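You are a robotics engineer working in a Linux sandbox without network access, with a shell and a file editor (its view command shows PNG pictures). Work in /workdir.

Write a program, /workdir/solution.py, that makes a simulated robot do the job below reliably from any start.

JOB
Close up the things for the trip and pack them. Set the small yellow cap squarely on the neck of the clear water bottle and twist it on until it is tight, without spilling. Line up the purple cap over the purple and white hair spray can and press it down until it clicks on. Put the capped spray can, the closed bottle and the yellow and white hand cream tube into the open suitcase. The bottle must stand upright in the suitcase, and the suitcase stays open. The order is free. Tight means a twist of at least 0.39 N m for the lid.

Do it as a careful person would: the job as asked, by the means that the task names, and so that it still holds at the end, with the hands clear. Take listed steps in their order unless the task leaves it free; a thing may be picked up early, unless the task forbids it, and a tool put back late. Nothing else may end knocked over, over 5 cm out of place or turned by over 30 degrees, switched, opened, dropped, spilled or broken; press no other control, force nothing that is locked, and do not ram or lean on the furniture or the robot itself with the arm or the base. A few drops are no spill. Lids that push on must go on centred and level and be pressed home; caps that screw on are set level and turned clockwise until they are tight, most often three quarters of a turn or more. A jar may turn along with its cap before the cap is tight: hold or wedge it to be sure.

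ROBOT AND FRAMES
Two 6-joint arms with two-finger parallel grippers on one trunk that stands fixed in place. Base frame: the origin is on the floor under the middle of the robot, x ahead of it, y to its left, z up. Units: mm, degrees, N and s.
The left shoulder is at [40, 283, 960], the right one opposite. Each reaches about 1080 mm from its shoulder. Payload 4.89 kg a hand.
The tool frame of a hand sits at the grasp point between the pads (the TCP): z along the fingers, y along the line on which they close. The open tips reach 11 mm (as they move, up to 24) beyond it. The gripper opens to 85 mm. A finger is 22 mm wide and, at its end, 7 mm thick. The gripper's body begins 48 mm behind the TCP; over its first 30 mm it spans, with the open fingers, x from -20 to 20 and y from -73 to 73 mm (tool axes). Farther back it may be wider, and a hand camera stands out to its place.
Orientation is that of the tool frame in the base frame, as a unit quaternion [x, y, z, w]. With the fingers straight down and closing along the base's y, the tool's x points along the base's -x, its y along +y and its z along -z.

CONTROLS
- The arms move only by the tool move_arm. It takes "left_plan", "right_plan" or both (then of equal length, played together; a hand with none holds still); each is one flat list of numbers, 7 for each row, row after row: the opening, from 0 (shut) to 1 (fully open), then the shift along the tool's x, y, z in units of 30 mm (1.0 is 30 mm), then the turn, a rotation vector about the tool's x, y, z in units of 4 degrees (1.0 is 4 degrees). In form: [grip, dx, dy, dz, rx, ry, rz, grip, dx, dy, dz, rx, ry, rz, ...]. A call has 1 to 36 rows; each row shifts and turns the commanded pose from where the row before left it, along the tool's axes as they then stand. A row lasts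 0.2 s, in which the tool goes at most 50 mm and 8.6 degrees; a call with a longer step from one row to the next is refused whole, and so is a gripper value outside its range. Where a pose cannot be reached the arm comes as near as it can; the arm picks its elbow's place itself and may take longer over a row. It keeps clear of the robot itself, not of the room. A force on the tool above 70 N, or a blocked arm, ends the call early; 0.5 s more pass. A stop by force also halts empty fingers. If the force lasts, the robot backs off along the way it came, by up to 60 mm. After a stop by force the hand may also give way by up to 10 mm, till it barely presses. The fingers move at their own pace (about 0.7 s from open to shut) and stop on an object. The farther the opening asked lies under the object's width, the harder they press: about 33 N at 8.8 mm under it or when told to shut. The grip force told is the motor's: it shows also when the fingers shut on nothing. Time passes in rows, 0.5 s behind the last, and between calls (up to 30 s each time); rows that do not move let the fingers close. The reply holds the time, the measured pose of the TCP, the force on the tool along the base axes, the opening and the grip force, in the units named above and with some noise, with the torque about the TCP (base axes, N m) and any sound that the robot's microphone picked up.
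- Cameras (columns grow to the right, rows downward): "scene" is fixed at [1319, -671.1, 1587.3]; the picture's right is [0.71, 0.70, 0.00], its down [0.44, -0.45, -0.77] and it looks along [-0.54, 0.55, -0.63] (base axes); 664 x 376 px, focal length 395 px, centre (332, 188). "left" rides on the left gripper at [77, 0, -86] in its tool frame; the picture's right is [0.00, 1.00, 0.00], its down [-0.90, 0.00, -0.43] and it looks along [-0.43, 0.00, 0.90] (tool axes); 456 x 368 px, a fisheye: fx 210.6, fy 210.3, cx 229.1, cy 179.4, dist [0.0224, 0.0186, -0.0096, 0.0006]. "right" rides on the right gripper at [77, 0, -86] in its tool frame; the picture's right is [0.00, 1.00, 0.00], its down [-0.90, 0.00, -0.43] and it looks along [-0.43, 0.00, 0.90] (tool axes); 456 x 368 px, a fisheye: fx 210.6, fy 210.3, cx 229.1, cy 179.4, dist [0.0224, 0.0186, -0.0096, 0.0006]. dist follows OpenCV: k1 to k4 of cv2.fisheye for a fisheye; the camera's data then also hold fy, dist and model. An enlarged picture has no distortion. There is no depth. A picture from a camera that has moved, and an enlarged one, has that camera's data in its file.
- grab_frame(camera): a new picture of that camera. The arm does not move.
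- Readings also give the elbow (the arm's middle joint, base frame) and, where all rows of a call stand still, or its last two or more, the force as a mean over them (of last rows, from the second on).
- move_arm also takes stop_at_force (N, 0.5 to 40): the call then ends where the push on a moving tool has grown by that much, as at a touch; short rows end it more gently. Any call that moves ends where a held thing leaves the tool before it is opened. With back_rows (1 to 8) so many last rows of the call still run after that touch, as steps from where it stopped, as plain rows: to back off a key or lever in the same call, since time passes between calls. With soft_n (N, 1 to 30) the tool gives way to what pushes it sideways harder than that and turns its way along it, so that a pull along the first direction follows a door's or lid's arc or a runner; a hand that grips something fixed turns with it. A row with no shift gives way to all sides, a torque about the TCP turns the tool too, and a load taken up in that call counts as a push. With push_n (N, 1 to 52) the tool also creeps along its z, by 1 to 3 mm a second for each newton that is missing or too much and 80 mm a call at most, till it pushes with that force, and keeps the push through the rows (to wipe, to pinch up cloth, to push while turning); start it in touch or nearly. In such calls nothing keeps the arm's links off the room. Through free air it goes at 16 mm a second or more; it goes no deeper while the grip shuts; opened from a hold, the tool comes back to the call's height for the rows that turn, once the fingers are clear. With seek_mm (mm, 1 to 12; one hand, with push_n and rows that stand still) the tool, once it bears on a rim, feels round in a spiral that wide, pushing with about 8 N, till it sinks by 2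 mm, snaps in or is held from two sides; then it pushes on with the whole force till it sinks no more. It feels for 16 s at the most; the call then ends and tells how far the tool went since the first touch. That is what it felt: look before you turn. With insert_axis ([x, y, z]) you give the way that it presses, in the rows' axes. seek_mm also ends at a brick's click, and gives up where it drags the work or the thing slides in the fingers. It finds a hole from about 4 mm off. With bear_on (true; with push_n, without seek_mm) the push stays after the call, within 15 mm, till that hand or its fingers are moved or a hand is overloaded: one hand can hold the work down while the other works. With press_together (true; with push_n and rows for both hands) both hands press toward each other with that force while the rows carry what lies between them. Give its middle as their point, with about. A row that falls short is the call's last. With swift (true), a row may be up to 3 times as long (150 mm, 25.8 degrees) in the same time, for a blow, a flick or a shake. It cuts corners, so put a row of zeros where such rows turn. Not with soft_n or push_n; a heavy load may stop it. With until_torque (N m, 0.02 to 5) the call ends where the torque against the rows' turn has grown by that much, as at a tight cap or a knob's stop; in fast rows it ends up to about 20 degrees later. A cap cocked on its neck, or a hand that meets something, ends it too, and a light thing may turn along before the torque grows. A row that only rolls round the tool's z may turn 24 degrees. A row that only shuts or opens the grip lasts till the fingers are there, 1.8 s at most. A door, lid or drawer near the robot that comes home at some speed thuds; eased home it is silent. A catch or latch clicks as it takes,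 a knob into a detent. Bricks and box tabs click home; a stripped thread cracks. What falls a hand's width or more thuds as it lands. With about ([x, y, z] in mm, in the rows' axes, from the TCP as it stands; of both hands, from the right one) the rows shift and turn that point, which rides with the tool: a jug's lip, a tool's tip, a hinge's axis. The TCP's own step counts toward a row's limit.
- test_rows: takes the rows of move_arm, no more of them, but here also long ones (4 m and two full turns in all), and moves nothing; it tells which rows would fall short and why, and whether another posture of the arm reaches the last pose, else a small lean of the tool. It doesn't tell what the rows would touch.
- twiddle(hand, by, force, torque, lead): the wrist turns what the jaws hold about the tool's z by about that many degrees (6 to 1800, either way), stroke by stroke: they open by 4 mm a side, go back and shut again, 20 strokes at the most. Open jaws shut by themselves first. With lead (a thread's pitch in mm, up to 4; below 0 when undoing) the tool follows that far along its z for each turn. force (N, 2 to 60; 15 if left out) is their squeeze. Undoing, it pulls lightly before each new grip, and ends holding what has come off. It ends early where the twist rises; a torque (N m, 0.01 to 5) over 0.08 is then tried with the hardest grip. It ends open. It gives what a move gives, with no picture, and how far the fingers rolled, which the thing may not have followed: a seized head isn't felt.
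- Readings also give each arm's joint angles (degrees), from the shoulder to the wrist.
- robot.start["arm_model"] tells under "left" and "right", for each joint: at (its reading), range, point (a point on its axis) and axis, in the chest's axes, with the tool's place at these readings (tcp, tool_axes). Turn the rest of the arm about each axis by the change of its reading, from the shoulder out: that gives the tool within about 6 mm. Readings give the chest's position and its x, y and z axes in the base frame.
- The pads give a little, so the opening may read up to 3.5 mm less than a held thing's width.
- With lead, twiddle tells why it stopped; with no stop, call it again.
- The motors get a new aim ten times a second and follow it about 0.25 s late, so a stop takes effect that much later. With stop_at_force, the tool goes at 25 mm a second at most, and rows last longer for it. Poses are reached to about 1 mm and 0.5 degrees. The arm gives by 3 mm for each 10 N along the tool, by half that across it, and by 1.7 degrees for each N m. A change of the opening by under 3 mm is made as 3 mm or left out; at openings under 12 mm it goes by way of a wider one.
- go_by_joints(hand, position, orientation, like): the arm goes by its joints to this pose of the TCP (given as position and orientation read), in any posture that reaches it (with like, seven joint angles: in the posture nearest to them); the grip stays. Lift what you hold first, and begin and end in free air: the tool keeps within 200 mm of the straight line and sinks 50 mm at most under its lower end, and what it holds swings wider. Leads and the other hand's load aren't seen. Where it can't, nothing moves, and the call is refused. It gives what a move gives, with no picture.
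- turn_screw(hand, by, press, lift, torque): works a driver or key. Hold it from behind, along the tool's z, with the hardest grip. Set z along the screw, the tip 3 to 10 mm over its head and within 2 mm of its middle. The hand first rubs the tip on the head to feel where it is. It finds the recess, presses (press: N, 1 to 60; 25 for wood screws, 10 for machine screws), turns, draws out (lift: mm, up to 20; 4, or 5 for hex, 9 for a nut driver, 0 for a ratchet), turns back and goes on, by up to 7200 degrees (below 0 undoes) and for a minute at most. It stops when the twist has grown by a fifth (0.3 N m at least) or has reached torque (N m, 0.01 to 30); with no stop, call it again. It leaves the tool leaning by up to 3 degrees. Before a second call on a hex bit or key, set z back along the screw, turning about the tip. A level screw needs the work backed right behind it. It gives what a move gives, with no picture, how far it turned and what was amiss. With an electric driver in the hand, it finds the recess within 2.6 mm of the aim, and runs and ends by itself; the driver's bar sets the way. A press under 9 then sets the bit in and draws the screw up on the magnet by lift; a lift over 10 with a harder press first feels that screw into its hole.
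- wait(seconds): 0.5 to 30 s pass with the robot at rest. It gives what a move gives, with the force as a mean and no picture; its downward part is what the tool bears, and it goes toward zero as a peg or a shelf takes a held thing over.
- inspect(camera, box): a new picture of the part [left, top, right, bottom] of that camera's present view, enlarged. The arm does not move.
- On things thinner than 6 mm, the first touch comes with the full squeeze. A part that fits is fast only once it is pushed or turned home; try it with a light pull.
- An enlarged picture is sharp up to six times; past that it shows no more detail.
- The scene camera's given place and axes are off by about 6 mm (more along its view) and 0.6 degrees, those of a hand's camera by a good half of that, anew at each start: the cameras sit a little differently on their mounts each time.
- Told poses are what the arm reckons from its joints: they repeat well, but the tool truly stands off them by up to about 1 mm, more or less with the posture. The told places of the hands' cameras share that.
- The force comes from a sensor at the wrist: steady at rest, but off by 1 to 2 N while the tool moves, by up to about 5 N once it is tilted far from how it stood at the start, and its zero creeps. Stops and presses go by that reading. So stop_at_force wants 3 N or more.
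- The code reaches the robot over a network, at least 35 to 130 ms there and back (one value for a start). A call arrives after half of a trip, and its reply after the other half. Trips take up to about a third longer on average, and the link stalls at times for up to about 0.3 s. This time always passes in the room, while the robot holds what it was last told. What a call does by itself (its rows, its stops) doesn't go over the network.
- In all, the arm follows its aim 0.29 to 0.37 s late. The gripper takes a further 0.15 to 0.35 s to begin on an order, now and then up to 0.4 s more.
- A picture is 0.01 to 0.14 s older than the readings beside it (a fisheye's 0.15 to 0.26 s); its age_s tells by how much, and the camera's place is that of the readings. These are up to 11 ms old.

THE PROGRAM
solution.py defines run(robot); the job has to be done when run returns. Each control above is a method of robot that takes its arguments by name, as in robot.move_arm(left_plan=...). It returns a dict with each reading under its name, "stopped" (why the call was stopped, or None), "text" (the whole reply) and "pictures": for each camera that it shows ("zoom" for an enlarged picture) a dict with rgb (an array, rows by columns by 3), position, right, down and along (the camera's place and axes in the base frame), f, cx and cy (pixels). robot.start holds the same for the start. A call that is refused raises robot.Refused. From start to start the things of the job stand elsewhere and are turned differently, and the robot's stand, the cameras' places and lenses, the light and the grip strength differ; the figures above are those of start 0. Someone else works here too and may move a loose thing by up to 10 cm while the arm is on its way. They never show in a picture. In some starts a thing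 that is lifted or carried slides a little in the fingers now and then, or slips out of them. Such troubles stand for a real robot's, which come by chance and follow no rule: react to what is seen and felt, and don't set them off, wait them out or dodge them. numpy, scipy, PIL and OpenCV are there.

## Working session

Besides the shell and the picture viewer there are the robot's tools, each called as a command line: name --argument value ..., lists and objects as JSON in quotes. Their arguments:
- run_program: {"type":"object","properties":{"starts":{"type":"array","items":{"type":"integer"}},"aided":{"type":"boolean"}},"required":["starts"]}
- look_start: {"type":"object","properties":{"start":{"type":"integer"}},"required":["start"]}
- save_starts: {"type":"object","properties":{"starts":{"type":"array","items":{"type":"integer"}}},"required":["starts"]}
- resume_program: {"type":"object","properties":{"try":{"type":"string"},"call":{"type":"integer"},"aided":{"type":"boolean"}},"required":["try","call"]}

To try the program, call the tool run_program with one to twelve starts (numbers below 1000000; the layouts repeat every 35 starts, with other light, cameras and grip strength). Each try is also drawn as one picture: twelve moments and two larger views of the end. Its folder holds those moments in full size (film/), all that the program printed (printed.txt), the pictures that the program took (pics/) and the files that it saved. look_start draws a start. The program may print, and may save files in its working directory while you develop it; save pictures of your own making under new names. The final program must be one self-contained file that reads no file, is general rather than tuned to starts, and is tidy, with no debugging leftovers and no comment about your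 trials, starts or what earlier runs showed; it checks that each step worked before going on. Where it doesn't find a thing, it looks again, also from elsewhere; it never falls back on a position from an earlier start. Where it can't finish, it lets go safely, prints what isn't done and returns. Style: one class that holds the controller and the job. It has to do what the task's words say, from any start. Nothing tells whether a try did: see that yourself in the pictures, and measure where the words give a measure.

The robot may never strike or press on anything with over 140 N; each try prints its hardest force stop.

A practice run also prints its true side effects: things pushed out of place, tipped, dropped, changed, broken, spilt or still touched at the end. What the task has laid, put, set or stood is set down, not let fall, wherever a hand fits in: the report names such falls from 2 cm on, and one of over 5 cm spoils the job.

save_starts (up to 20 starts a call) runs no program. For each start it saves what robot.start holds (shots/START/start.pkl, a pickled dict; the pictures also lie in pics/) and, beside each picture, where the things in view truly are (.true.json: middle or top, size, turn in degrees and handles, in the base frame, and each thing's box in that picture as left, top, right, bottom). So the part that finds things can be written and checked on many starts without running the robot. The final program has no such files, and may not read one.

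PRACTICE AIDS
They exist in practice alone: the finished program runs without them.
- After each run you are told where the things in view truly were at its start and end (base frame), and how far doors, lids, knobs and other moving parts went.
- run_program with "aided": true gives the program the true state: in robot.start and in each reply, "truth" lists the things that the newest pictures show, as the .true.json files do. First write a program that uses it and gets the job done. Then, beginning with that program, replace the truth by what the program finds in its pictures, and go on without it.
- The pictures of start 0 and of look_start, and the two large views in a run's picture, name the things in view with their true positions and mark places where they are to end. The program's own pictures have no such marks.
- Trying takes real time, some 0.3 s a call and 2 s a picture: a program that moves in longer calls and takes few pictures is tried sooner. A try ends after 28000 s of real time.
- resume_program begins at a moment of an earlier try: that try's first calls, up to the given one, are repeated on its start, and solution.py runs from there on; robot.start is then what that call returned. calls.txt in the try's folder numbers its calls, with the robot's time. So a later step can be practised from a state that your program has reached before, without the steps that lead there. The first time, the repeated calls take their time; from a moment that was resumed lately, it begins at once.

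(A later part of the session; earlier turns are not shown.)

```bash
cd /workdir && cat src/c_vision.py
```

```text
    # ------------------------------------------------------------------ taking pictures

    def measure_camera(self, hand):
        """The hand camera's lens, its place and axes in the tool frame, and the colour cast it gives the table."""
        picture = self.robot.start["pictures"][hand]
        position, rotation = self.measured(hand)
        view = self.as_view(picture, (0, 0))
        table = self.project(view, grid(np.arange(670.0, 800, 8), np.arange(-400.0, 300, 8), [TABLE]))
        tones = self.sample(view, "", np.float32(table[None]), 1.0)[0]
        cast = np.median(tones[tones[:, 2] > 0, :2], 0) - WOOD
        return Record(lens=picture, position=rotation.inv().apply(view.position - position),
                      axes=rotation.inv().apply(view.axes), shift=np.zeros(3), cast=np.clip(cast, -0.1, 0.1))

    def project(self, view, points):
        """Pixel places (column, row) of points in a view."""
        x, y, z = np.moveaxis((points - view.position) @ view.axes.T, -1, 0)
        lens = view.lens
        if lens.get("model") == "fisheye":
            aside = np.hypot(x, y) + 1e-9
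            angle = np.arctan2(aside, z)
            scale = angle * np.polyval([*lens["dist"][::-1], 1.0], angle ** 2) / aside
        else:
            scale = 1.0 / np.maximum(z, 1.0)
        return np.stack([lens["cx"] + lens["f"] * x * scale, lens["cy"] + lens.get("fy", lens["f"]) * y * scale], -1)

    def snap(self, hand, points=None):
        """A list with this hand's view, whole or enlarged round the points; empty if it is washed out."""
        camera = self.cameras[hand]
        position, rotation = self.measured(hand)
        if points is None:
            picture = self.robot.grab_frame(camera=hand)["pictures"][hand]
        else:
            pixels = self.project(camera, rotation.inv().apply(points - position))
            size = np.array(camera.lens["rgb"].shape[1::-1])
            low = np.clip(pixels.min(0), (30, 0), size - (70, 40))
            high = np.clip(pixels.max(0), low + 40, size - (30, 0))
            picture = self.robot.inspect(camera=hand, box=[int(edge) for edge in (*low, *high)])["pictures"]["zoom"]
        if np.median(picture["rgb"].min(-1)) > 235:
            return []
        view = self.as_view(picture, camera.cast)
        view.hand, view.rotation = hand, rotation
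        view.position += rotation.apply(camera.shift)
        view.fingers = self.hand_balls(self.gape(hand))[:12]
        view.fingers[:, :3] = position + rotation.apply(view.fingers[:, :3])
        return [view]

    def as_view(self, picture, cast):
        """A picture with its pixels as hue, saturation and lightness, and as tones for finding edges."""
        rgb = cv2.GaussianBlur(picture["rgb"].astype(np.float32), (0, 0), 0.6) + 6
        red, blue = (np.log(rgb[..., channel] / rgb[..., 1]) - float(off) for channel, off in zip((0, 2), cast))
        light = rgb.max(-1)
        return Record(lens=picture, position=np.array(picture["position"], float), maps={},
                      axes=np.array([picture[name] for name in ("right", "down", "along")]),
                      hue=np.degrees(np.arctan2(blue, red)), saturation=np.hypot(red, blue),
                      light=light / np.percentile(light, 85), tones=np.dstack([red, blue, 0.5 * np.log(light)]))

    def surroundings(self, thing, spare, low=0.0):
        """Points that enclose the thing from this height up, with so much to spare."""
        ends = thing.foot + np.outer([low, self.length(thing)], thing.axis)
        return (ends[:, None] + (self.radius(thing) + spare) * np.r_[np.eye(3), -np.eye(3)]).reshape(-1, 3)

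    def look_round(self, high=False):
        """Views of the whole table from both hands, at rest or raised over its middle."""
        views = []
        for hand in sorted(SIDE, key=lambda hand: self.pose[hand][2]):
            self.rest(hand)
        for hand in SIDE:
            self.go_to(hand, self.lookout(hand) if high else self.rest_pose(hand))
            for span in ((-480, 60), (0, 520)):
                views += self.snap(hand, grid((570, 950), span, (TABLE, TABLE + 130)))
            views += self.snap(hand)
            self.rest(hand)
        return views

    def look_down_on(self, point):
        """Views of a point and what lies round it, from as steeply above as each hand can come."""
        views = []
        for hand in SIDE:
            ways = grid(self.facing(hand, point) + np.arange(-100, 101, 25), (0, 15, 30, 45, 60))
            poses = backed_off(np.column_stack([np.tile(point, (len(ways), 1)), ways]), 330)
            poses = poses[self.clearance(hand, poses, self.gape(hand)) > 25]
            if len(poses):
                self.travel(hand, poses[poses[:, 4].argmin()])
                views += self.snap(hand, point + 170 * level(np.arange(0, 360, 45))) + self.snap(hand)
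                self.rest(hand)
        return views

    # ------------------------------------------------------------------ matching looks to pictures

    def colour_map(self, view, colours, blur):
        """How much each pixel has one of these colours (with none, its tones), blurred by so many pixels."""
        if not colours and (colours, blur) not in view.maps:
            view.maps[colours, blur] = cv2.GaussianBlur(view.tones, (0, 0), blur)
        if (colours, blur) not in view.maps:
            total = np.zeros_like(view.hue)
            for colour in colours.split():
                hue, tolerance, least, most = COLOURS[colour]
                total += (ramp(tolerance - np.abs(wrap(view.hue - hue)), 12)
                          * ramp(view.saturation - least, 0.5 * abs(least)) * ramp(most - view.saturation, 0.5 * most)
                          * ramp(view.light - (0.5 if colour == "white" else 0.15), 0.15))
            view.maps[colours, blur] = cv2.GaussianBlur(np.minimum(total, 1), (0, 0), blur)
        return view.maps[colours, blur]

    def blur(self, view, points, grain):
        """The blur in pixels, out of a few steps, that goes with a grain in mm at these rows of points."""
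        distance = np.linalg.norm(points[:, 0].mean(0) - view.position)
        return 1.3 ** round(np.log(max(0.6 * grain * view.lens["f"] / distance, 0.5)) / np.log(1.3))

    def sample(self, view, colours, pixels, blur):
        return cv2.remap(self.colour_map(view, colours, blur), pixels, None, cv2.INTER_LINEAR)

    def colours_at(self, view, colours, points, grain):
        """How much the view has these colours at rows of points, seen with a blur of grain mm."""
        return self.sample(view, colours, np.float32(self.project(view, points)), self.blur(view, points, grain))

    def parts(self, look):
        """The parts of a look, with the centres and half sizes of their cross-sections."""
        if look in FIXTURES:
            rods = [(colours, np.insert(ends, 1, 0, 1), radius) for colours, *ends, radius in FIXTURES[look]]
            return [Record(colours=colours, weight=1, need=0.15, halves=np.full((2, 3), radius),
                           centres=ends + 0.7 * radius * unit(ends - ends[::-1])) for colours, ends, radius in rods]
        return [Record(colours=colours, weight=weight, need=need, centres=np.outer([cut[0] for cut in cuts], UP),
                       halves=np.array([[*cut[1:], 0] for cut in cuts]))
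                for colours, weight, need, *cuts in LOOKS[look]]

    def outline(self, centres, halves, eyes, count):
        """Points round a part's outline as each eye sees it, and their normals."""
        axis, radius = unit(centres[-1] - centres[0]), halves[:, :2].mean()
        heights = (centres - centres[0]) @ axis
        corners = np.cumsum([0, 2.5 * radius, heights[-1], 2.5 * radius, heights[-1]])
        steps = (np.arange(count) + 0.5) / count * corners[-1]
        height = np.interp(steps, corners, [0, 0, heights[-1], heights[-1], 0])
        side = np.interp(steps, corners, [-1, 1, 1, -1, -1])
        half = np.column_stack([np.interp(height, heights, sizes) for sizes in halves.T])

        way = (eyes - centres[0])[:, None]
        above = way @ axis - height
        ahead = way - (way @ axis)[..., None] * axis
        distance = np.linalg.norm(ahead, axis=-1)
        graze = np.arccos(np.minimum(radius / distance, 1))
        angle = np.where((above > 0) == (height > 0), np.pi - side * (np.pi - graze), side * graze)[..., None]
        outward = np.cos(angle) * unit(ahead) + np.sin(angle) * np.cross(axis, unit(ahead))
        lean = (np.abs(side) < 1) * np.sign(above) * (radius - distance * np.cos(angle[..., 0]))
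        normals = unit(np.abs(above)[..., None] * outward + lean[..., None] * axis)
        return centres[0] + np.outer(height, axis) + half * unit(half * outward), normals

    def frames(self, places, lying=None):
        """Origins and axes for places (x, y, yaw, scale); lying is a fallen thing's half length and radius."""
        origins = np.column_stack([places[:, :2], np.full(len(places), TABLE)])
        if self.case:
            origins[:, 2] += CASE.floor * self.over_case(origins)
        ahead, aside = level(places[:, 2]), level(places[:, 2] + 90.0)
        axes = [ahead, aside, np.broadcast_to(UP, ahead.shape)]
        if lying:
            origins, axes = origins - lying[0] * ahead + lying[1] * UP, np.roll(axes, -1, 0)
        return origins[:, None], np.stack(axes, 1)

    def blot_out(self, views, name):
        """Note for each view which pixels show neither the fingers nor a known thing other than this."""
        known = [self.balls(thing.name, thing.foot, thing.axis) + (0, 0, 0, 3) for thing in self.obstacles(name)]
        known += [np.linspace((*start, radius), (*end, radius), 6) for start, end, radius in self.rods]
        for view in views:
            balls = np.concatenate([view.fingers, *known])
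            way = balls[:, :3] - view.position
            sizes = balls[:, 3] * view.lens["f"] / np.linalg.norm(way, axis=1)
            ahead = unit(way) @ view.axes[2] > 0.3
            view.clear = np.ones_like(view.hue)
            for pixel, size in zip(self.project(view, balls[ahead, :3]), sizes[ahead]):
                cv2.circle(view.clear, (round(pixel[0]), round(pixel[1])), round(size), 0, -1)

    def in_the_open(self, view, points, pixels):
        """Which points lie in the clear part of the view, and not behind the suitcase's wall."""
        clear = cv2.remap(view.clear, pixels, None, cv2.INTER_NEAREST)
        if not self.case:
            return clear
        way = view.position - points
        share = np.clip((TABLE + CASE.rim - points[..., 2:]) / np.maximum(way[..., 2:], 1), 0, 1)
        return clear * (~self.over_case(points, -4) | self.over_case(points + share * way))

    def match(self, views, look, lying, grain, count, places, edges=0.4, strict="all"):
        """For each place, how much more each part's colours show inside its outline than just outside.

        edges is the weight given to any sharp change across the outline, whatever the colours.  The
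        score fades if a part lacks its colours; strict tells which parts count so: "all", "seen" or none.
        """
        origins, axes = self.frames(places, lying)
        parts = [part for part in self.parts(look) if part.weight or strict == "all"]
        sums = np.zeros((4, len(parts), len(places)))
        for view, (index, part) in product(views, enumerate(parts)):
            middle = part.centres.mean(0)
            pixels = self.project(view, origins[:, 0] + middle @ axes)
            shown = np.flatnonzero(((pixels > 0) & (pixels < view.hue.shape[::-1])).all(1))
            if not len(shown):
                continue
            origin, frame = origins[shown], axes[shown]
            eyes = ((view.position - origin) @ frame.transpose(0, 2, 1))[:, 0]
            points, normals = self.outline(part.centres, part.halves, eyes, count)
            points = (points - middle) * places[shown, 3:, None]
            rings = [points - 0.6 * grain * normals, points + 0.6 * grain * normals, points * (0.5, 0.5, 0.75)]
            spots = origin + (middle + np.concatenate(rings, 1)) @ frame
            pixels = np.float32(self.project(view, spots))
            weights = self.in_the_open(view, spots, pixels).reshape(len(shown), 3, count) / count
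            blur = self.blur(view, spots, grain)
            inside, outside, core = np.split(self.sample(view, part.colours, pixels, blur), 3, 1)
            found = (1 - edges) * (inside - outside)
            if edges:
                inside, outside = np.split(self.sample(view, "", pixels[:, :2 * count], blur), 2, 1)
                step = np.linalg.norm(inside - outside, axis=-1)
                found += edges * step / (step + 0.2)
            on_outline = weights[:, :2].min(1)
            for row, values in enumerate((on_outline * found, on_outline, weights[:, 2] * core, weights[:, 2])):
                sums[row, index, shown] += values.sum(1)
        enough, needs = 0.7 * len(views) ** 0.75, np.array([[part.need] for part in parts])
        if strict == "seen":
            sums[2] += needs * np.maximum(enough - sums[3], 0)
        contrast, present = sums[::2] / np.maximum(sums[1::2], enough)
        wanting = np.minimum((present + 1e-6) / (needs + 1e-6), 1).min(0) ** {"all": 1, "seen": 0.5, None: 0}[strict]
        return wanting * np.average(contrast, 0, [part.weight for part in parts])

    def case_patches(self, spacing):
        """Patches of the suitcase that have a colour or must lack it: (colours, weight, points, normal)."""
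        def patch(origin, first, second, firsts, seconds):
            spots = grid(firsts, seconds)
            return origin + spots[:, :1] * first + spots[:, 1:] * second

        def span(half, middle=0.0):
            return middle + np.linspace(-half, half, 2 + int(2 * half / spacing))

        x, y = np.eye(3)[:2]
        (deep, wide), rim, long = CASE.outer, CASE.rim, CASE.lid_length / 2
        outward, _, upward = self.lid_axes()
        lid = CASE.hinge * x + rim * UP + long * upward
        patches = []
        for middle, along, half, normal in ((rim * UP, x, deep, UP), (lid, upward, long, -outward)):
            for weight, margin in ((1, -18), (-1, 6)):
                edge = np.r_[patch(middle, along, y, span(half + margin), (-wide - margin, wide + margin)),
                             patch(middle, along, y, (-half - margin, half + margin), span(wide + margin))]
                patches.append(("mauve", weight, edge, normal))
            patches.append(("mauve", 0.5, patch(middle, along, y, span(half / 2), span(wide / 2)), normal))
        for weight, sideways in ((1, (0,)), (-1, (-30, 30))):
            straps = [side * CASE.strap + way for side in (-1, 1) for way in sideways]
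            patches.append(("brown", weight, patch(lid + CASE.lid_depth * outward, upward, y, span(long - 20), straps),
                            outward))
        for normal, along, far, half in ((-x, y, deep, wide), (y, x, wide, deep), (-y, x, wide, deep)):
            middle = far * normal + rim / 2 * UP
            for weight, inset in ((0.7, 0), (-0.7, 28)):
                trim = np.r_[patch(middle, along, UP, span(half - 40), [rim / 2 - 6 - inset]),
                             patch(middle, along, UP, (12 + inset - half, half - 12 - inset), (-30, 0, 30))]
                patches.append(("brown", weight, trim, normal))
        return patches

    def match_case(self, views, grain, places):
        """For each place of the suitcase, how well its lining, straps and trim show."""
        origins, axes = self.frames(places)
        total = np.zeros(len(places))
        for view in views:
            eye = ((view.position - origins) @ axes.transpose(0, 2, 1))[:, 0]
            for colours, weight, points, normal in self.case_patches(9 * grain):
                facing = unit(eye - points.mean(0)) @ normal
                shown = np.flatnonzero(facing > 0.1)
                if len(shown):
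                    found = self.colours_at(view, colours, origins[shown] + np.float32(points) @ axes[shown], grain)
                    total[shown] += weight * np.minimum(2 * facing[shown], 1) * found.mean(1)
        return total / len(views)

    def climb(self, score, seeds, step, rounds):
        """The place near one of the seeds with the best score, and that score."""
        offsets = np.unique(grid(*[(-1, 0, 1)] * len(step)) * step, axis=0)
        for _ in range(rounds):
            trials = seeds[:, None] + offsets
            scores = score(trials.reshape(-1, len(step))).reshape(len(seeds), -1)
            order = np.argsort(-scores.max(1))[:(2 * len(seeds) + 2) // 3]
            seeds, offsets = trials[order, scores.argmax(1)[order]], 0.65 * offsets
        return seeds[0], scores.max()

    def peaks(self, score, places, count):
        """The best places, no two of them alike."""
        scores = np.concatenate([score(chunk) for chunk in np.array_split(places, 1 + len(places) // 4000)])
        chosen = []
        while len(chosen) < count and np.isfinite(scores.max()):
            chosen.append(places[scores.argmax()])
            apart = places - chosen[-1]
            scores[(np.hypot(apart[:, 0], apart[:, 1]) < 30) & (np.abs(wrap(apart[:, 2])) < 25)] = -np.inf
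        return np.array(chosen)

    def locate(self, views, look, spots, grain, lying=None, known=None, scaling=0.0):
        """The place near one of the spots where a look fits best, and how well; a known place is favoured."""
        self.blot_out(views, look.split()[-1])
        match = partial(self.match, views, look, lying)
        yaws = np.arange(0, 360, 30) if lying or look in FIXTURES else (0, 60, 120) if look == "tube" else (0,)
        step = np.array([0.8 * grain, 0.8 * grain, 15 * (len(yaws) > 1), scaling])
        places = np.column_stack([np.repeat(spots[:, :2], len(yaws), 0), grid(range(len(spots)), yaws, [1])[:, 1:]])
        seeds = self.peaks(partial(match, grain, 16, edges=0), places, 6)
        place, score = max((self.climb(partial(match, grain / 2, 40), seed[None], step, 5) for seed in seeds),
                           key=lambda fit: fit[1])
        if known is not None:
            nearby, nearby_score = self.climb(partial(match, grain / 2, 40, strict="seen"), known[None], step, 5)
            if 1.1 * nearby_score >= score:
                place, score = nearby, nearby_score
        pixel = max(np.linalg.norm(view.position - (*place[:2], TABLE)) / view.lens["f"] for view in views)
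        fine = partial(match, np.clip(pixel, 0.8, 3), 100, edges=0.6, strict=None)
        place = self.climb(fine, place[None], step / 4, 7)[0]
        for view in views:
            view.maps.clear()
        return place, score

    # ------------------------------------------------------------------ finding things

    def around(self, point, span, spacing):
        steps = np.arange(-span, span + 1, spacing)
        return point * (1, 1, 0) + grid(steps, steps, [TABLE])

    def whole_table(self, spacing):
        return grid(np.arange(480.0, 1280, spacing), np.arange(-760.0, 700, spacing), [TABLE])

    def within_reach(self, spots):
        return (spots[:, 0] < 1000) & (np.abs(spots[:, 1]) < 560)

    def look_of(self, name):
        return ("closed " if name in self.covered else "") + name

    def find(self, views, thing, spots, grain, upright):
        """The thing as it fits the views best on one of the spots, with the score of that fit."""
        lying = None if upright else (self.length(thing) / 2, SHAPES[thing.name][0][2])
        spots = spots[self.gap_to_room(spots + 12 * UP, thing.name) > self.radius(thing) - 12]
        known = None
        if thing.foot is not None and self.upright(thing) == upright:
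            known = np.array([*self.middle(thing)[:2], thing.yaw, 1.0])
        place, score = self.locate(views, self.look_of(thing.name), spots, grain, lying, known)
        origins, axes = self.frames(place[None], lying)
        return Record(name=thing.name, foot=origins[0, 0], axis=axes[0, 2], yaw=place[2], score=score)

    def find_any_way(self, views, thing, spots, grain):
        """The thing standing or fallen, whichever fits better."""
        standing = self.find(views, thing, spots, grain, True)
        fallen = self.find(views, thing, spots[::2], 1.3 * grain, False)
        return fallen if fallen.score > 1.1 * standing.score else standing

    def track(self, views, thing):
        """Tells whether the thing is still about where it was, and if so corrects its place."""
        if views:
            found = self.find(views, thing, self.around(self.middle(thing), 108, 12), 8, self.upright(thing))
            if found.score < FAINT or np.linalg.norm(found.foot - thing.foot) > MOVED:
                return False
            vars(thing).update(vars(found))
        return True

    def sight(self, hand, thing, earlier=()):
        """Check from close by that a thing is in its place, and refine that with the earlier views.

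        An alarm is not heeded where the looks from elsewhere have twice shown it to be false.
        """
        views = self.snap(hand, self.surroundings(thing, 22))
        if self.track(views, thing):
            if views and earlier:
                self.track(views + earlier, thing)
            return views
        self.alarms.append((thing.name, thing.foot))
        if sum(name == thing.name and np.linalg.norm(foot - thing.foot) < 10 for name, foot in self.alarms) < 3:
            raise RuntimeError(f"the {thing.name} is not where it was")
        return []

    def sight_top(self, hand, body):
        """Where the neck of the bottle or the can is, seen past the cap in the hand."""
        views = self.snap(hand, self.surroundings(body, 8, self.length(body) - 25))
        if not views:
            return body.foot
        place, score = self.locate(views, "top of " + body.name, self.around(body.foot, 12, 3), 2.5)
        if score < FAINT:
            raise RuntimeError(f"the top of the {body.name} is not where it was")
        return np.array([*place[:2], body.foot[2]])

    def calibrate(self, hand):
        """Find how far the camera sits off its told place, from two opposite looks down on a cap."""
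        covers = [self.things[name] for name in ("lid", "cap") if name in self.things]
        plans = ((cover, self.plan_opposite_looks(hand, cover, rise))
                 for rise, cover in product((BACK_OFF, 130, 180, 240), covers))
        for cover, poses in islice((plan for plan in plans if plan[1] is not None), 2):
            if self.compare_looks(hand, cover, poses):
                self.calibrated.add(hand)
                break
        self.rest(hand)

    def compare_looks(self, hand, cover, poses):
        """Correct the camera's place and the cap's from looks at these poses; tells whether they agreed."""
        height = TABLE + self.parts(cover.name)[0].centres.mean(0)[2]
        turns, seen = [], []
        for pose in poses:
            self.go_to(hand, pose)
            views = self.snap(hand, self.surroundings(cover, 22))
            if not views:
                return False
            place, score = self.locate(views, cover.name, self.around(cover.foot, 28, 4), 3, scaling=0.04)
            if score < PLAIN:
                return False
            eye = views[0].position
            seen.append(eye + ((*place[:2], height) - eye) / place[3] - height * UP)
            turns.append(np.column_stack([-views[0].rotation.as_matrix(), np.eye(3)[:, :2]]))
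        solved = np.linalg.lstsq(np.concatenate(turns), np.concatenate(seen), rcond=None)[0]
        if (abs(seen[0][2] - seen[1][2]) > 7 or np.linalg.norm(solved[:2]) > 12
                or np.linalg.norm(solved[3:] - cover.foot[:2]) > MOVED):
            return False
        self.cameras[hand].shift += solved[:3]
        cover.foot = np.array([*solved[3:], TABLE])
        return True

    def find_case(self, views):
        if self.case:
            place = np.array([*self.case.centre[:2], self.case.yaw])
        else:
            wide = [view for view in views if "model" in view.lens]
            places = grid(np.arange(750.0, 1300, 25), np.arange(-550.0, 551, 25), np.arange(-180.0, 180, 10))
            seeds = self.peaks(partial(self.match_case, wide, 18), places, 30)
            place, _ = self.climb(partial(self.match_case, wide, 10), seeds, (14, 14, 4), 6)
        place, score = self.climb(partial(self.match_case, views, 5), place[None], (6, 6, 1.5), 7)
        if score < FAINT:
            raise RuntimeError("cannot see the suitcase")
        self.case = Record(centre=np.array([*place[:2], TABLE]), yaw=place[2])

    def note_surroundings(self, views):
        """Note what else stands about, and where the table is bare."""
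        spots = self.whole_table(28)
        spots = spots[~self.over_case(spots, 30)]
        self.rods = []
        for name, rods in FIXTURES.items():
            place, score = self.locate(views, name, spots[self.gap_to_room(spots + 30 * UP) > 30], 14)
            origins, axes = self.frames(place[None])
            if score >= FAINT:
                self.rods += [(*(origins[0] + np.insert(ends, 1, 0, 1) @ axes[0]), radius) for _, *ends, radius in rods]
        spots = spots[self.within_reach(spots)]
        rings = spots[:, None] + np.r_[[[0, 0, 0]], 55 * level(np.arange(0, 360, 45))]
        wood = np.percentile([self.colours_at(view, "wood", rings, 14) for view in views], 80, axis=0)
        self.bare_table = spots[wood.min(1) > 0.5]

    def survey(self):
        """Find everything, the most telling things first, then calibrate both cameras."""
        views = self.look_round() + self.look_round(high=True)
        self.find_case(views)
        spots = self.whole_table(14)
        for thing in self.missing():
            if thing.name == "can":
                self.note_surroundings(views)
            found = self.find(views, thing, spots[self.within_reach(spots)], 9, True)
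            if found.score >= PLAIN:
                self.things[thing.name] = found
        self.seek(views, self.missing())
        for hand in SIDE:
            self.calibrate(hand)
        for view in views:
            view.position += view.rotation.apply(self.cameras[view.hand].shift)
        self.find_case(views)
        for thing in self.things.values():
            self.track(views, thing)

    def missing(self):
        used = [COVERS[name] for name in self.covered]
        return [Record(name=name, foot=None) for name in SHAPES if name not in self.things and name not in used]

    def hunt(self, views, thing):
        """Seek a thing all over the table, with further looks from elsewhere; each guess is checked from close by."""
        spots = self.whole_table(14)
        places = [] if thing.foot is None else [self.middle(thing)]
        for place in [None, *places, self.case.centre, (700, -250, TABLE), (700, 250, TABLE)]:
            if place is not None:
                views = self.look_down_on(np.array(place)) or views
            guess = self.find_any_way(views, thing, spots, 9)
            if guess.score >= 0.7 * FAINT:
                close = self.look_down_on(self.middle(guess)) or views
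                found = self.find_any_way(close, thing, self.around(self.middle(guess), 64, 8), 6)
                agreed = np.linalg.norm(found.foot - guess.foot) < 15 and guess.score >= FAINT
                if found.score >= (FAINT if agreed else PLAIN):
                    return found
                spots = spots[np.linalg.norm((spots - self.middle(guess))[:, :2], axis=1) > 40]
        return None

    def seek(self, views, lost):
        """Find lost things again.  One that went into the suitcase and shows nowhere else is still there."""
        for thing in lost:
            self.things.pop(thing.name, None)
        for thing in lost:
            found = self.hunt(views, thing)
            if found or thing.foot is not None and self.over_case(thing.foot):
                self.things[thing.name] = found or thing
            if not found:
                print(f"cannot see the {thing.name}")

    def review(self):
        """Make sure where the things are, but for those that were already seen safe in the suitcase."""
        views = self.look_round()
        lost = [thing for name, thing in self.things.items() if name not in self.stowed and not self.track(
            self.look_down_on(self.middle(thing)) if self.packed(name) else views, thing)]
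        lost += self.missing()
        if lost:
            self.seek(views + self.look_round(high=True), lost)
        self.stowed = {name for name in self.things if self.packed(name)}
```

```bash
cd /workdir && sed -n 1,300p src/d_skills.py
```

```text
    # ------------------------------------------------------------------ choosing grasps

    def grasps(self, thing):
        if self.upright(thing):
            ways = GRASPS[self.look_of(thing.name)]
        else:
            ways = LYING_GRASPS[thing.name]
        return [Record(name=thing.name, height=height, depth=depth, width=width, tilt=tilt,
                       opening=min(OPEN, max(width + 30, 56)))
                for height, depth, width, tilts in ways for tilt in tilts]

    def as_load(self, grasp):
        """The held thing as balls in the tool frame, with room for a tall one to slide down in the jaws."""
        lean = np.radians(grasp.tilt)
        axis = np.array([-np.sin(lean), 0, -np.cos(lean)])
        balls = self.balls(grasp.name, (0, 0, grasp.depth) - grasp.height * axis, axis)
        if grasp.name in BERTHS:
            balls = np.r_[balls, balls[:1] - (*(SAG * axis), 0)]
        return Record(name=grasp.name, grasp=grasp, balls=balls)

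    def grasp_poses(self, hand, grasp, feet, headings, axis=UP):
        """Poses that hold a thing with its foot at these places, one for each foot and heading."""
        feet, headings = np.atleast_2d(feet), np.atleast_1d(headings).astype(float)
        pinch = np.repeat(feet + grasp.height * axis, len(headings), axis=0)
        headings = self.unwound(hand, pinch, np.tile(headings, len(feet)))
        pitch = np.degrees(np.arctan2(level(headings) @ axis, axis[2]))
        poses = np.column_stack([pinch, headings, wrap(grasp.tilt - pitch)])
        return backed_off(poses, grasp.depth)

    def pick_headings(self, thing):
        if not self.upright(thing):
            return bearing(thing.axis) + np.array([0.0, 180.0])
        if thing.name == "tube":
            return thing.yaw + np.array([90.0, -90.0, 82.0, 98.0, -82.0, -98.0])
        return np.arange(-180.0, 180.0, 12.0)

    def ranked(self, hand, poses, gaps, least, liking=0.0):
        """The poses with enough room, the roomiest and least twisted first; setbacks shake that order."""
        merit = np.minimum(gaps, 35) - 0.04 * np.abs(poses[:, 3] - self.facing(hand, poses)) + liking
        order = np.argsort(-merit - self.random.uniform(0, 3 * min(self.setbacks, 4), len(merit)))
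        return poses[order[gaps[order] >= least]]

    def pick_poses(self, hand, thing, grasp, least, other=None):
        poses = self.grasp_poses(hand, grasp, thing.foot, self.pick_headings(thing), thing.axis)
        gaps = [self.clearance(hand, backed_off(poses, back), grasp.opening, None, thing.name, other)
                for back in (0, BACK_OFF / 2, BACK_OFF)]
        gaps.append(self.clearance(hand, shifted(poses, 30 * UP), grasp.width, None, thing.name, other))
        askew = np.abs(wrap(2 * (poses[:, 3] - thing.yaw - 90))) / 4 if thing.name == "tube" else 0.0
        gaps = np.where(np.abs(poses[:, 4]) <= 75, np.min(gaps, 0), -1)
        return self.ranked(hand, poses, gaps, least, -askew)

    def place_poses(self, hand, grasp, spots, least, rise=30.0):
        poses = self.grasp_poses(hand, grasp, spots, np.arange(-180.0, 180.0, 12.0))
        for height in (0, rise):
            poses = poses[self.posture(hand, shifted(poses, height * UP), grasp.width)[1] >= least]
        if not len(poses):
            return poses
        load, let_go = self.as_load(grasp), Record(name=grasp.name, balls=np.zeros((0, 4)))
        gaps = np.full(len(poses), np.inf)
        for height, back, held in ((0, 0, load), (0, BACK_OFF, let_go), (0, BACK_OFF / 2, let_go),
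                                   (rise / 2, 0, load), (rise, 0, load)):
            gaps = np.minimum(gaps, self.clearance(hand, shifted(backed_off(poses, back), height * UP),
                                                   grasp.opening, held))
            poses, gaps = poses[gaps >= least], gaps[gaps >= least]
            if not len(poses):
                return poses
        berth = self.case.centre[1] + BERTHS.get(grasp.name, 0)
        return self.ranked(hand, poses, gaps, least, -0.1 * np.abs(poses[:, 1] - berth))

    def foot_at(self, grasp, pose):
        """Where the foot of a thing held upright in this way is."""
        return backed_off(pose, -grasp.depth)[:3] - grasp.height * UP

    def case_spots(self, thing):
        half = CASE.inner - self.radius(thing) - 26
        spots = grid(np.linspace(-half[0], half[0], 9), np.linspace(-half[1], half[1], 11), [CASE.floor])
        return self.case.centre + spots @ self.case_axes()

    def table_spots(self, thing):
        """Bare places on the table with room for the thing, the nearest first."""
        gaps = np.min([self.gap_to_room(self.bare_table + height * UP, thing.name) for height in (10, 90)], 0)
        spots = self.bare_table[gaps > self.radius(thing) + 35]
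        return spots[np.argsort(np.linalg.norm(spots - thing.foot, axis=1))]

    def supposing(self, thing, foot, yaw, test):
        """What test answers with the thing standing there."""
        self.things[thing.name] = Record(name=thing.name, foot=foot, axis=UP, yaw=yaw)
        try:
            return test(self.things[thing.name])
        finally:
            self.things[thing.name] = thing

    def joined(self, hand, grasp, picks, places):
        """A plan from one of the best pick poses to one of the best place poses, or None."""
        for pick, place in zip(list(picks[:1]) * 2 + list(picks[1:3]), places[::max(1, len(places) // 12)]):
            way = self.route(hand, shifted(pick, 30 * UP), shifted(place, 30 * UP), grasp.width, self.as_load(grasp))
            if way is not None:
                return Record(hand=hand, grasp=grasp, pick=pick, place=place, way=way)
        return None

    def plan_packing(self, thing):
        """One hand's way to take the thing into the suitcase, or None."""
        for least in (24, 16, self.margin):
            for grasp in self.grasps(thing):
                for hand in ("right", "left"):
                    key = (thing.name, hand, grasp.height, grasp.tilt, least)
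                    if key in self.berths and not len(self.berths[key]):
                        continue
                    picks = self.pick_poses(hand, thing, grasp, least)
                    if len(picks) and key not in self.berths:
                        self.berths[key] = self.place_poses(hand, grasp, self.case_spots(thing), least, CASE.rim + 30)
                    plan = len(picks) and self.joined(hand, grasp, picks, self.berths[key])
                    if plan:
                        return plan
        return None

    def plan_shift(self, thing, wanted):
        """A way to stand the thing on a place of the table that wanted accepts, or None."""
        sliding = thing.name == "bottle" and thing.name not in self.covered and self.upright(thing)
        spots = self.table_spots(thing)
        verdicts = {}
        for least in (20, self.margin):
            ways = [(hand, grasp, self.pick_poses(hand, thing, grasp, least))
                    for grasp in self.grasps(thing) for hand in SIDE]
            ways = [way for way in ways if len(way[2])][:5]
            for index, spot in enumerate(spots):
                for hand, grasp, picks in ways:
                    if verdicts.get((index, 0)) is False and thing.name != "tube":
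                        break
                    for place in self.place_poses(hand, grasp, spot, least)[:4]:
                        key = (index, round(place[3]) % 180 if thing.name == "tube" else 0)
                        if key not in verdicts:
                            verdicts[key] = bool(self.supposing(thing, spot, place[3] + 90, wanted))
                        if not verdicts[key]:
                            continue
                        plan = (self.slid if sliding else self.joined)(hand, grasp, picks, [place])
                        if plan:
                            return plan
        return None

    def slid(self, hand, grasp, picks, places):
        """Like joined, but straight and just over the table, so that the open bottle cannot fall."""
        for pick in picks[:6]:
            poses = shifted(self.between(pick, places[0]), 8 * UP)
            gaps = self.clearance(hand, poses, grasp.width, self.as_load(grasp))
            if gaps.min() >= min(self.margin, gaps[0] - 1):
                return Record(hand=hand, grasp=grasp, pick=pick, place=places[0], sliding=True)
        return None

    # ------------------------------------------------------------------ taking and setting down

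    def close_in(self, hand, thing, grasp, pose):
        """Bring the open jaws round the thing, looking at it once more on the way."""
        self.set_jaws(hand, grasp.opening)
        yaw, near = thing.yaw, backed_off(pose)
        high = shifted(near, max(TABLE + self.length(thing) + 130 - near[2], 60) * UP)
        high[4] -= np.clip(high[4] - 20, 0, 25)
        views = []
        if self.clearance(hand, self.between(high, near), grasp.opening).min() >= self.margin:
            self.travel(hand, high)
            views = self.sight(hand, thing)
        self.travel(hand, near)
        self.sight(hand, thing, views)
        heading = pose[3] + wrap(2 * (thing.yaw - yaw)) / 2
        pose = self.grasp_poses(hand, grasp, thing.foot, heading, thing.axis)[0]
        if self.clearance(hand, self.between(backed_off(pose), pose), grasp.opening, None, thing.name).min() < 3:
            raise RuntimeError(f"no room to take the {thing.name}")
        self.move(hand, [backed_off(pose, BACK_OFF - 10), pose], pace=16)

    def clasp(self, hand, grasp):
        width = self.set_jaws(hand, 0)
        if not max(grasp.width - 9, 1.5) < width < grasp.width + 9:
            raise RuntimeError(f"the jaws missed the {grasp.name}")
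        self.load[hand] = self.as_load(grasp)
        self.load[hand].origin = self.pose[hand]

    def holds(self, hand):
        return self.reading[hand + "_gripper_width"] > max(self.load[hand].grasp.width - 14, 1.0)

    def check_hold(self, hand):
        if not self.holds(hand):
            raise RuntimeError(f"the {self.load[hand].grasp.name} slipped out")

    def let_go(self, hand):
        """Open the jaws and draw them off the thing."""
        grasp, self.load[hand] = self.load[hand].grasp, None
        self.set_jaws(hand, grasp.opening)
        self.move(hand, backed_off(self.pose[hand]), pace=18)

    def carry_out(self, plan):
        hand, grasp, thing = plan.hand, plan.grasp, self.things[plan.grasp.name]
        self.close_in(hand, thing, grasp, plan.pick)
        self.clasp(hand, grasp)
        rise = 8 if hasattr(plan, "sliding") else 30
        self.move(hand, shifted(self.pose[hand], rise * UP), pace=8)
        self.check_hold(hand)
        if hasattr(plan, "sliding"):
            self.move(hand, shifted(plan.place, rise * UP), pace=10)
        else:
            self.travel(hand, shifted(plan.place, rise * UP), plan.way)
        self.check_hold(hand)
        if not self.lower(hand, rise + 15).stopped:
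            raise RuntimeError(f"found nothing to stand the {thing.name} on")
        thing.foot, thing.axis, thing.yaw = self.foot_at(grasp, plan.place), UP, plan.place[3] + 90
        self.let_go(hand)

    # ------------------------------------------------------------------ putting caps on

    def plan_opposite_looks(self, hand, cover, rise):
        """Two poses over a cap, half a turn apart with a free sweep between them, or None."""
        for first in (90, 60, 120, 30, 150, 0) if self.upright(cover) else ():
            pose = self.grasp_poses(hand, self.grasps(cover)[0], cover.foot + rise * UP,
                                    self.facing(hand, cover.foot) + first)[0]
            poses = self.between(pose, pose - (0, 0, 0, 180, 0))
            if self.clearance(hand, poses, self.gape(hand)).min() >= self.margin + 10:
                return poses[[0, -1]]
        return None

    def plan_fetch(self, hand, cover):
        """How to take a cap from straight above, or None."""
        if not self.upright(cover):
            return None
        grasp = self.grasps(cover)[0]
        poses = self.pick_poses(hand, cover, grasp, self.margin + 2)
        return Record(hand=hand, grasp=grasp, pose=poses[0]) if len(poses) else None

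    def fetch(self, cover, plan):
        """Take a cap centred in the jaws; tells how far its lower edge lies under the TCP."""
        hand, grasp = plan.hand, plan.grasp
        self.close_in(hand, cover, grasp, plan.pose)
        self.settle(hand, self.pose[hand])
        self.clasp(hand, grasp)
        overhang = self.measured(hand)[0][2] - cover.foot[2]
        self.move(hand, shifted(self.pose[hand], 45 * UP), pace=12)
        self.check_hold(hand)
        return overhang

    def plan_approach(self, hand, body, cover, seat, top, other=None, sweep=0.0):
        """How to come down on the body with the cap in hand, after a look past the cap; or None.

        seat and top are the heights of the cap's edge when home and of the body's highest part;
        sweep is the turn about the tool that must be free once the cap is down.
        """
        grasp = self.grasps(Record(name=cover, axis=UP))[0]
        load = self.as_load(grasp)
        turns = [sweep / 2] if sweep else [0, 30, -30, 60, -60, 90, -90, 130, -130]
        for pose in self.grasp_poses(hand, grasp, body.foot + seat * UP, self.facing(hand, body.foot) + np.array(turns)):
            look = shifted(pose, (top - seat + 45) * UP + 28 * level(pose[3]))
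            last = pose - (0, 0, 0, sweep, 0)
            poses = np.r_[self.between(look, pose), self.between(pose, last), backed_off(np.array([pose, last]))]
            if self.clearance(hand, poses, grasp.opening, load, body.name, other).min() >= self.margin + 2:
                return Record(hand=hand, look=look, sweep=sweep)
        return None

    def line_up(self, body, plan, height):
        """Bring the held cap exactly over the body, with the TCP at this height."""
        self.travel(plan.hand, plan.look)
        self.check_hold(plan.hand)
        body.foot = self.sight_top(plan.hand, body)
        self.move(plan.hand, [*body.foot[:2], height + 15, *plan.look[3:]], pace=15)
        self.settle(plan.hand, np.array([*body.foot[:2], height, *plan.look[3:]]))
        self.check_hold(plan.hand)

    def plan_screwing(self, bottle):
        """A hold for the left hand that leaves the right one room to turn the lid, or None."""
        if not self.upright(bottle):
            return None
        for sweep in (320, 200):
            if not self.plan_approach("right", bottle, "lid", LID_ON_THREAD, NECK_TOP, None, sweep):
                continue
            for grasp in self.grasps(bottle):
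                for pose in self.pick_poses("left", bottle, grasp, self.margin + 4)[:4]:
                    approach = self.plan_approach("right", bottle, "lid", LID_ON_THREAD, NECK_TOP,
                                                  (pose, grasp.width), sweep)
                    if approach:
                        return Record(grasp=grasp, hold=pose, approach=approach)
        return None

    def twist(self):
        """The twist with which the right hand turns clockwise."""
        return self.reading["right_ft_torque"][2]

    def regrip(self, heading):
        """Let go of the lid, turn back to this heading and take it anew."""
        pose = self.pose["right"].copy()
        pose[3:] = heading, 0.0
        self.set_jaws("right", 46)
        self.settle("right", pose)
        if self.set_jaws("right", 0) < 26:
            raise RuntimeError("lost the lid on the bottle")

    def screw_down(self, sweep):
        """Turn the lid clockwise, stroke by stroke, until it is tight; tells the twist reached."""
        zero, turned, first = self.twist(), 0.0, self.pose["right"][3]
        for _ in range(7):
            rows = [[0, 0, 0, 0, 0, 8]] * int(min(sweep - 32, 288) // 8)
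            stopped = self.send("right", rows, push_n=10, until_torque=0.25).stopped
            if stopped and "torque" not in stopped:
                raise RuntimeError(f"the right arm stopped: {stopped}")
            stroke = first - self.pose["right"][3]
```

```bash
cd /workdir && sed -n 300,520p src/d_skills.py; cat dev/log.py dev/logrun.py
```

```text
            stroke = first - self.pose["right"][3]
            if stopped and turned + stroke < 120:   # the lid is cocked: turn it back to let it settle
                self.move("right", [*self.pose["right"][:3], first + 15, 0])
                continue
            turned += stroke
            twists = [0.0]
            while stopped and max(twists) < TIGHT + 0.1 and len(twists) < 9:
                self.send("right", [[0, 0, 0, 0, 0, 2.5], [0] * 6, [0] * 6])
                twists.append(self.twist() - zero)
            if max(twists) >= TIGHT:
                return max(twists)
            self.regrip(first)
        raise RuntimeError("the lid does not get tight")

    def seat_lid(self, overhang):
        """Lower the lid on the neck, and feel for the thread if it lands on the rim."""
        def above_thread():
            return self.pose["right"][2] - overhang - TABLE - LID_ON_THREAD

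        self.lower("right", 20, force=5)
        for _ in range(2):
            if above_thread() > 2.5:
                self.send("right", [[0] * 6] * 2, push_n=10, seek_mm=5)
        if abs(above_thread()) > 2.5:
            raise RuntimeError("the lid does not sit on the neck")

    def leave_on(self, hand, body):
        """Note that the cap in this hand now belongs to the body."""
        del self.things[self.load[hand].name]
        self.load[hand].origin = None
        self.covered.add(body.name)

    def close_bottle(self, plan, fetch):
        bottle = self.things["bottle"]
        overhang = self.fetch(self.things["lid"], fetch)
        self.travel("right", shifted(plan.approach.look, 40 * UP))
        self.close_in("left", bottle, plan.grasp, plan.hold)
        self.clasp("left", plan.grasp)
        self.load["left"] = Record(name=None, grasp=plan.grasp, balls=np.zeros((0, 4)), origin=None)
        self.line_up(bottle, plan.approach, TABLE + NECK_TOP + overhang + 6)
        self.seat_lid(overhang)
        self.leave_on("right", bottle)
        print(f"the lid is tight with a twist of {self.screw_down(plan.approach.sweep):.2f} N m")
        self.closed.add("bottle")
        self.let_go("right")
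        self.rest("right")
        self.let_go("left")

    def plan_capping(self, hand, can):
        return self.upright(can) and self.plan_approach(hand, can, "cap", CAP_SEATED, BUTTON_TOP)

    def cap_can(self, approach, fetch):
        can, hand = self.things["can"], fetch.hand
        overhang = self.fetch(self.things["cap"], fetch)
        self.line_up(can, approach, TABLE + BUTTON_TOP + overhang + 5)
        heard = self.slip_over(hand, overhang)
        self.leave_on(hand, can)
        self.let_go(hand)
        if "snap" in heard:
            self.closed.add("can")
        else:
            self.press_home(approach)

    def slip_over(self, hand, overhang):
        """Lower the cap over the can, a little further aside each time it lands on the rim; tells what was heard."""
        above = self.pose[hand]
        for aside in [np.zeros(3), *(3.5 * level(above[3] + np.array([90, -90, 0, 180])))]:
            if aside.any():
                self.move(hand, [*self.pose[hand][:2], *above[2:]], pace=8)
                self.settle(hand, shifted(above, aside))
            heard = self.lower(hand, BUTTON_TOP - CAP_SEATED + 12, force=5, pace=3).text
            self.check_hold(hand)
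            if self.pose[hand][2] - overhang - TABLE < CAP_SEATED + 7:
                return heard
        raise RuntimeError("the cap does not go over the can")

    def press_home(self, approach):
        """Press on the cap with the finger tips, ever harder, until it clicks on."""
        can, hand = self.things["can"], approach.hand
        self.travel(hand, approach.look)
        self.sight(hand, can)
        self.set_jaws(hand, 14)
        over = np.array([*can.foot[:2], TABLE + self.length(can) + tip_reach(14) + 10, *approach.look[3:]])
        self.move(hand, [shifted(over, 25 * UP), over], pace=16)
        heard = self.lower(hand, 16).text
        for force in (20, 32, 48):
            if "snap" not in heard:
                heard += self.send(hand, [[0] * 6] * 6, push_n=force).text
        if "snap" in heard:
            self.closed.add("can")
        self.move(hand, shifted(self.pose[hand], 50 * UP), pace=18)
        if "can" not in self.closed:
            raise RuntimeError("the cap did not click")

    # ------------------------------------------------------------------ the job

    def packed(self, name):
        thing = self.things.get(name)
        return thing and self.over_case(self.middle(thing)) and (name != "bottle" or self.upright(thing))

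    def open_steps(self):
        """What can be done next: its wording, how it is done, and the planner for each thing it needs."""
        steps = [Record(wording=f"pack the {name}", action=self.carry_out, needs={name: self.plan_packing})
                 for name in ("bottle", "can", "tube")
                 if (name == "tube" or name in self.closed) and not self.packed(name)]
        for hand in SIDE:
            needs = {"can": partial(self.plan_capping, hand)}
            if "can" not in self.covered:
                steps.append(Record(wording="put the cap on the can", action=self.cap_can,
                                    needs={**needs, "cap": partial(self.plan_fetch, hand)}))
            elif "can" not in self.closed:
                steps.append(Record(wording="press the cap home", action=self.press_home, needs=needs))
        if "bottle" not in self.covered:
            steps.append(Record(wording="screw the lid on the bottle", action=self.close_bottle,
                                needs={"bottle": self.plan_screwing, "lid": partial(self.plan_fetch, "right")}))
        return [step for step in steps if all(name in self.things for name in step.needs)]

    def choose(self, steps):
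        """The first step that can be begun, else a move that makes one possible: (wording, action)."""
        self.berths = {}
        for step in steps:
            plans = {name: planner(self.things[name]) for name, planner in step.needs.items()}
            step.unmet = [name for name, plan in plans.items() if not plan]
            if not step.unmet:
                return step.wording, partial(step.action, *plans.values())
        steps = sorted(steps, key=lambda step: len(step.unmet))
        for step in steps:
            for name in step.unmet:
                kept = [other for other in step.needs if other not in step.unmet]
                plan = self.plan_shift(self.things[name], lambda _: all(
                    step.needs[needed](self.things[needed]) for needed in [name] + kept))
                if plan:
                    return f"move the {name} to a better place", partial(self.carry_out, plan)
        for step in steps:
            stuck = self.things[step.unmet[0]]
            for thing in self.neighbours(stuck):
                plan = self.plan_shift(thing, lambda there: np.linalg.norm(there.foot - stuck.foot) > 200)
                if plan:
                    return f"move the {thing.name} out of the way", partial(self.carry_out, plan)
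        self.margin = max(self.margin - 3, 4)
        raise RuntimeError("found no way to go on")

    def neighbours(self, thing):
        """The other things of the job that stand close to this one, the nearest first."""
        apart = {name: np.linalg.norm(other.foot - thing.foot) for name, other in self.things.items()
                 if name != thing.name and not self.packed(name)}
        return [self.things[name] for name in sorted(apart, key=apart.get) if apart[name] < 190]

    def recover(self):
        """Clear the hands that carry nothing, then put back what the others carry, and bring both to rest."""
        carrying = [hand for hand in SIDE if self.carries(hand)]
        actions = [(self.lift_clear, hand) for hand in carrying]
        actions += product((self.draw_off,), [hand for hand in ("right", "left") if hand not in carrying])
        actions += product((self.rest,), [hand for hand in ("right", "left") if hand not in carrying])
        actions += product((self.put_back, self.draw_off, self.rest), carrying)
        for action, hand in actions:
            try:
                action(hand)
            except (RuntimeError, self.robot.Refused) as trouble:
                print(f"trouble in clearing the {hand} hand: {trouble}")

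    def carries(self, hand):
        return self.load[hand] and self.load[hand].origin is not None and self.holds(hand)

    def lift_clear(self, hand):
        self.move(hand, shifted(self.pose[hand], 25 * UP), pace=8)

    def put_back(self, hand):
        """Stand the carried thing where it came from, else on some other bare place."""
        load = self.load[hand]
        thing = self.things[load.name]
        spare = self.place_poses(hand, load.grasp, self.table_spots(thing)[:40], self.margin)
        for place in [load.origin, *spare[:60:10]]:
            above = shifted(place, 30 * UP)
            way = self.find_way(hand, above)
            if way is not None:
                self.move(hand, way)
                if place is not load.origin:
                    thing.foot, thing.axis, thing.yaw = self.foot_at(load.grasp, place), UP, place[3] + 90
                break
        self.lower(hand, self.pose[hand][2] - TABLE)

    def draw_off(self, hand):
        load = self.load[hand]
        if load and load.origin is not None and not self.holds(hand):
            self.stowed.clear()
            self.things[load.name].foot = np.array([*self.pose[hand][:2], TABLE])
        if load:
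            self.let_go(hand)
        elif self.clearance(hand, self.pose[hand], OPEN)[0] < self.margin:
            self.set_jaws(hand, max(self.opening[hand], 60))
            self.move(hand, backed_off(self.pose[hand], 50), pace=18)

    def run(self):
        failures = Counter()
        for _ in range(32):
            wording = "look over the table"
            try:
                (self.review if self.things else self.survey)()
                steps = [step for step in self.open_steps() if failures[step.wording] < 5]
                if not steps:
                    break
                wording = "plan the next step"
                wording, action = self.choose(sorted(steps, key=lambda step: failures[step.wording]))
                print("next:", wording)
                action()
            except (RuntimeError, self.robot.Refused) as trouble:
                print(f"could not {wording}: {trouble}")
                self.recover()
                failures[wording] += 1
                self.setbacks += 1
                if max(failures["look over the table"], failures["plan the next step"]) > 3:
                    break
        self.recover()
        undone = [f"close the {name}" for name in ("bottle", "can") if name not in self.closed]
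        undone += [f"pack the {name}" for name in ("bottle", "can", "tube") if not self.packed(name)]
        print("not done: " + ", ".join(undone) if undone else "the job is done")


def run(robot):
    Packer(robot).run()


# ======================= development logging
import pickle, time, builtins, copy
LOG=open('log.txt','w')
def print(*a):
    builtins.print(*a);builtins.print(*a,file=LOG,flush=True)
def log(*a):
    builtins.print(*a,file=LOG,flush=True)
class Spy:
    def __init__(s,robot):
        s.robot=robot;s.start=robot.start;s.Refused=robot.Refused;s.truth={};s.n=0;s.last=robot.start;s.note(robot.start)
    def note(s,r):
        s.fresh=set()
        for t in r.get('truth',[]) or []:
            k={'water bottle':'bottle','hair spray can':'can','hand cream tube':'tube'}.get(t['name'],t['name'])
            if k=='lid' and max(t['size'])>40:k='cap'
            if k=='weekend case' and 'top' not in t:continue
            old=s.truth.get(k)
            if old and 'centre' in t and 'centre' in old and (np.abs(np.subtract(old['centre'],t['centre'])).max()>2 or abs(old.get('tilt',0)-t.get('tilt',0))>2):
                log('      TRUTH',k,t['centre'],'yaw',t.get('yaw'),'tilt',t.get('tilt'))
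            s.truth[k]=t;s.fresh.add(k)
    def __getattr__(s,name):
        f=getattr(s.robot,name)
        def call(**k):
            r=f(**k);s.n+=1
            if 'time' in r:s.last=r
            if name=='move_arm':
                h='left' if 'left_plan' in k else 'right'
                ex=[l[:150] for l in r['text'].split('\n') if not l.startswith(('time','left_','right_','chest','right joints','left joints','head pan'))]
                ex=['touch' if 'as much as was asked' in l else l.replace('; the commanded pose is now the measured one','') for l in ex]
                o={a:b for a,b in k.items() if 'plan' not in a}
                log(f"    #{s.n} {r['time']} {h[0]} n={len(k[h+'_plan'])//7} {o or ''} p={r[h+'_position']} F={r[h+'_contact_force']} Tz={r[h+'_ft_torque'][2]} w={r[h+'_gripper_width']} g={r[h+'_grip_force']} q7={r[h+'_joint angles'][6]} {ex or ''}")
            else: log(f"    #{s.n} {name} {k}")
            s.note(r)
            return r
        return call
DATA=[]
class Logged(Packer):
    def snap(s,h,points=None):
        V=super().snap(h,points)
        for v in V:
            q=dict(v.lens);q['rgb']=cv2.imencode('.png',v.lens['rgb'])[1]
            DATA.append(dict(n=s.robot.n,cast=s.cameras[h].cast,width=s.gape(h),hand=h,pic=q,position=v.position.copy(),truth=copy.deepcopy(s.robot.truth),tool=(s.reading[h+'_position'],s.reading[h+'_orientation']),covered=set(s.covered),case=s.case,things=copy.deepcopy(s.things)))
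        return V
    def err(s,n,xy):
        t=s.robot.truth.get(n)
        return '' if not t else f"err={np.round(np.subtract(xy[:2],t['centre'][:2]),1)} tilt={t['tilt']}"+(f" yaw={t['yaw']}" if n=='tube' else '')
    def find(s,views,thing,spots,grain,upright):
        f=super().find(views,thing,spots,grain,upright)
        log(f"  find {f.name} v{len(views)} {'' if upright else 'LYING '}s={f.score:.2f} at {np.round(s.middle(f))} yaw {f.yaw:.0f} moved {-1 if thing.foot is None else np.linalg.norm(f.foot-thing.foot):.1f}",s.err(f.name,s.middle(f)))
        return f
    def locate(s,views,look,*a,**k):
        p,sc=super().locate(views,look,*a,**k)
        if look in FIXTURES or look.startswith('top') or k: log(f"  locate {look} s={sc:.2f} {np.round(p,2)}",s.err(look.split()[-1],p))
        return p,sc
    def find_case(s,views):
        super().find_case(views);log('  case',np.round(s.case.centre,1),round(s.case.yaw,1),'bare',len(s.bare_table),'shift',[np.round(s.cameras[h].shift,1) for h in SIDE])
    def choose(s,steps):
        t=time.time();r=super().choose(steps);log(f'  planned in {time.time()-t:.1f}s');return r
    def carry_out(s,p):
        log('  plan',p.hand,p.grasp.height,p.grasp.tilt,np.round(p.pick),np.round(p.place));super().carry_out(p)
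def run(robot):
    try: Logged(Spy(robot)).run()
    finally: pickle.dump(DATA,open('data.pkl','wb'))
```

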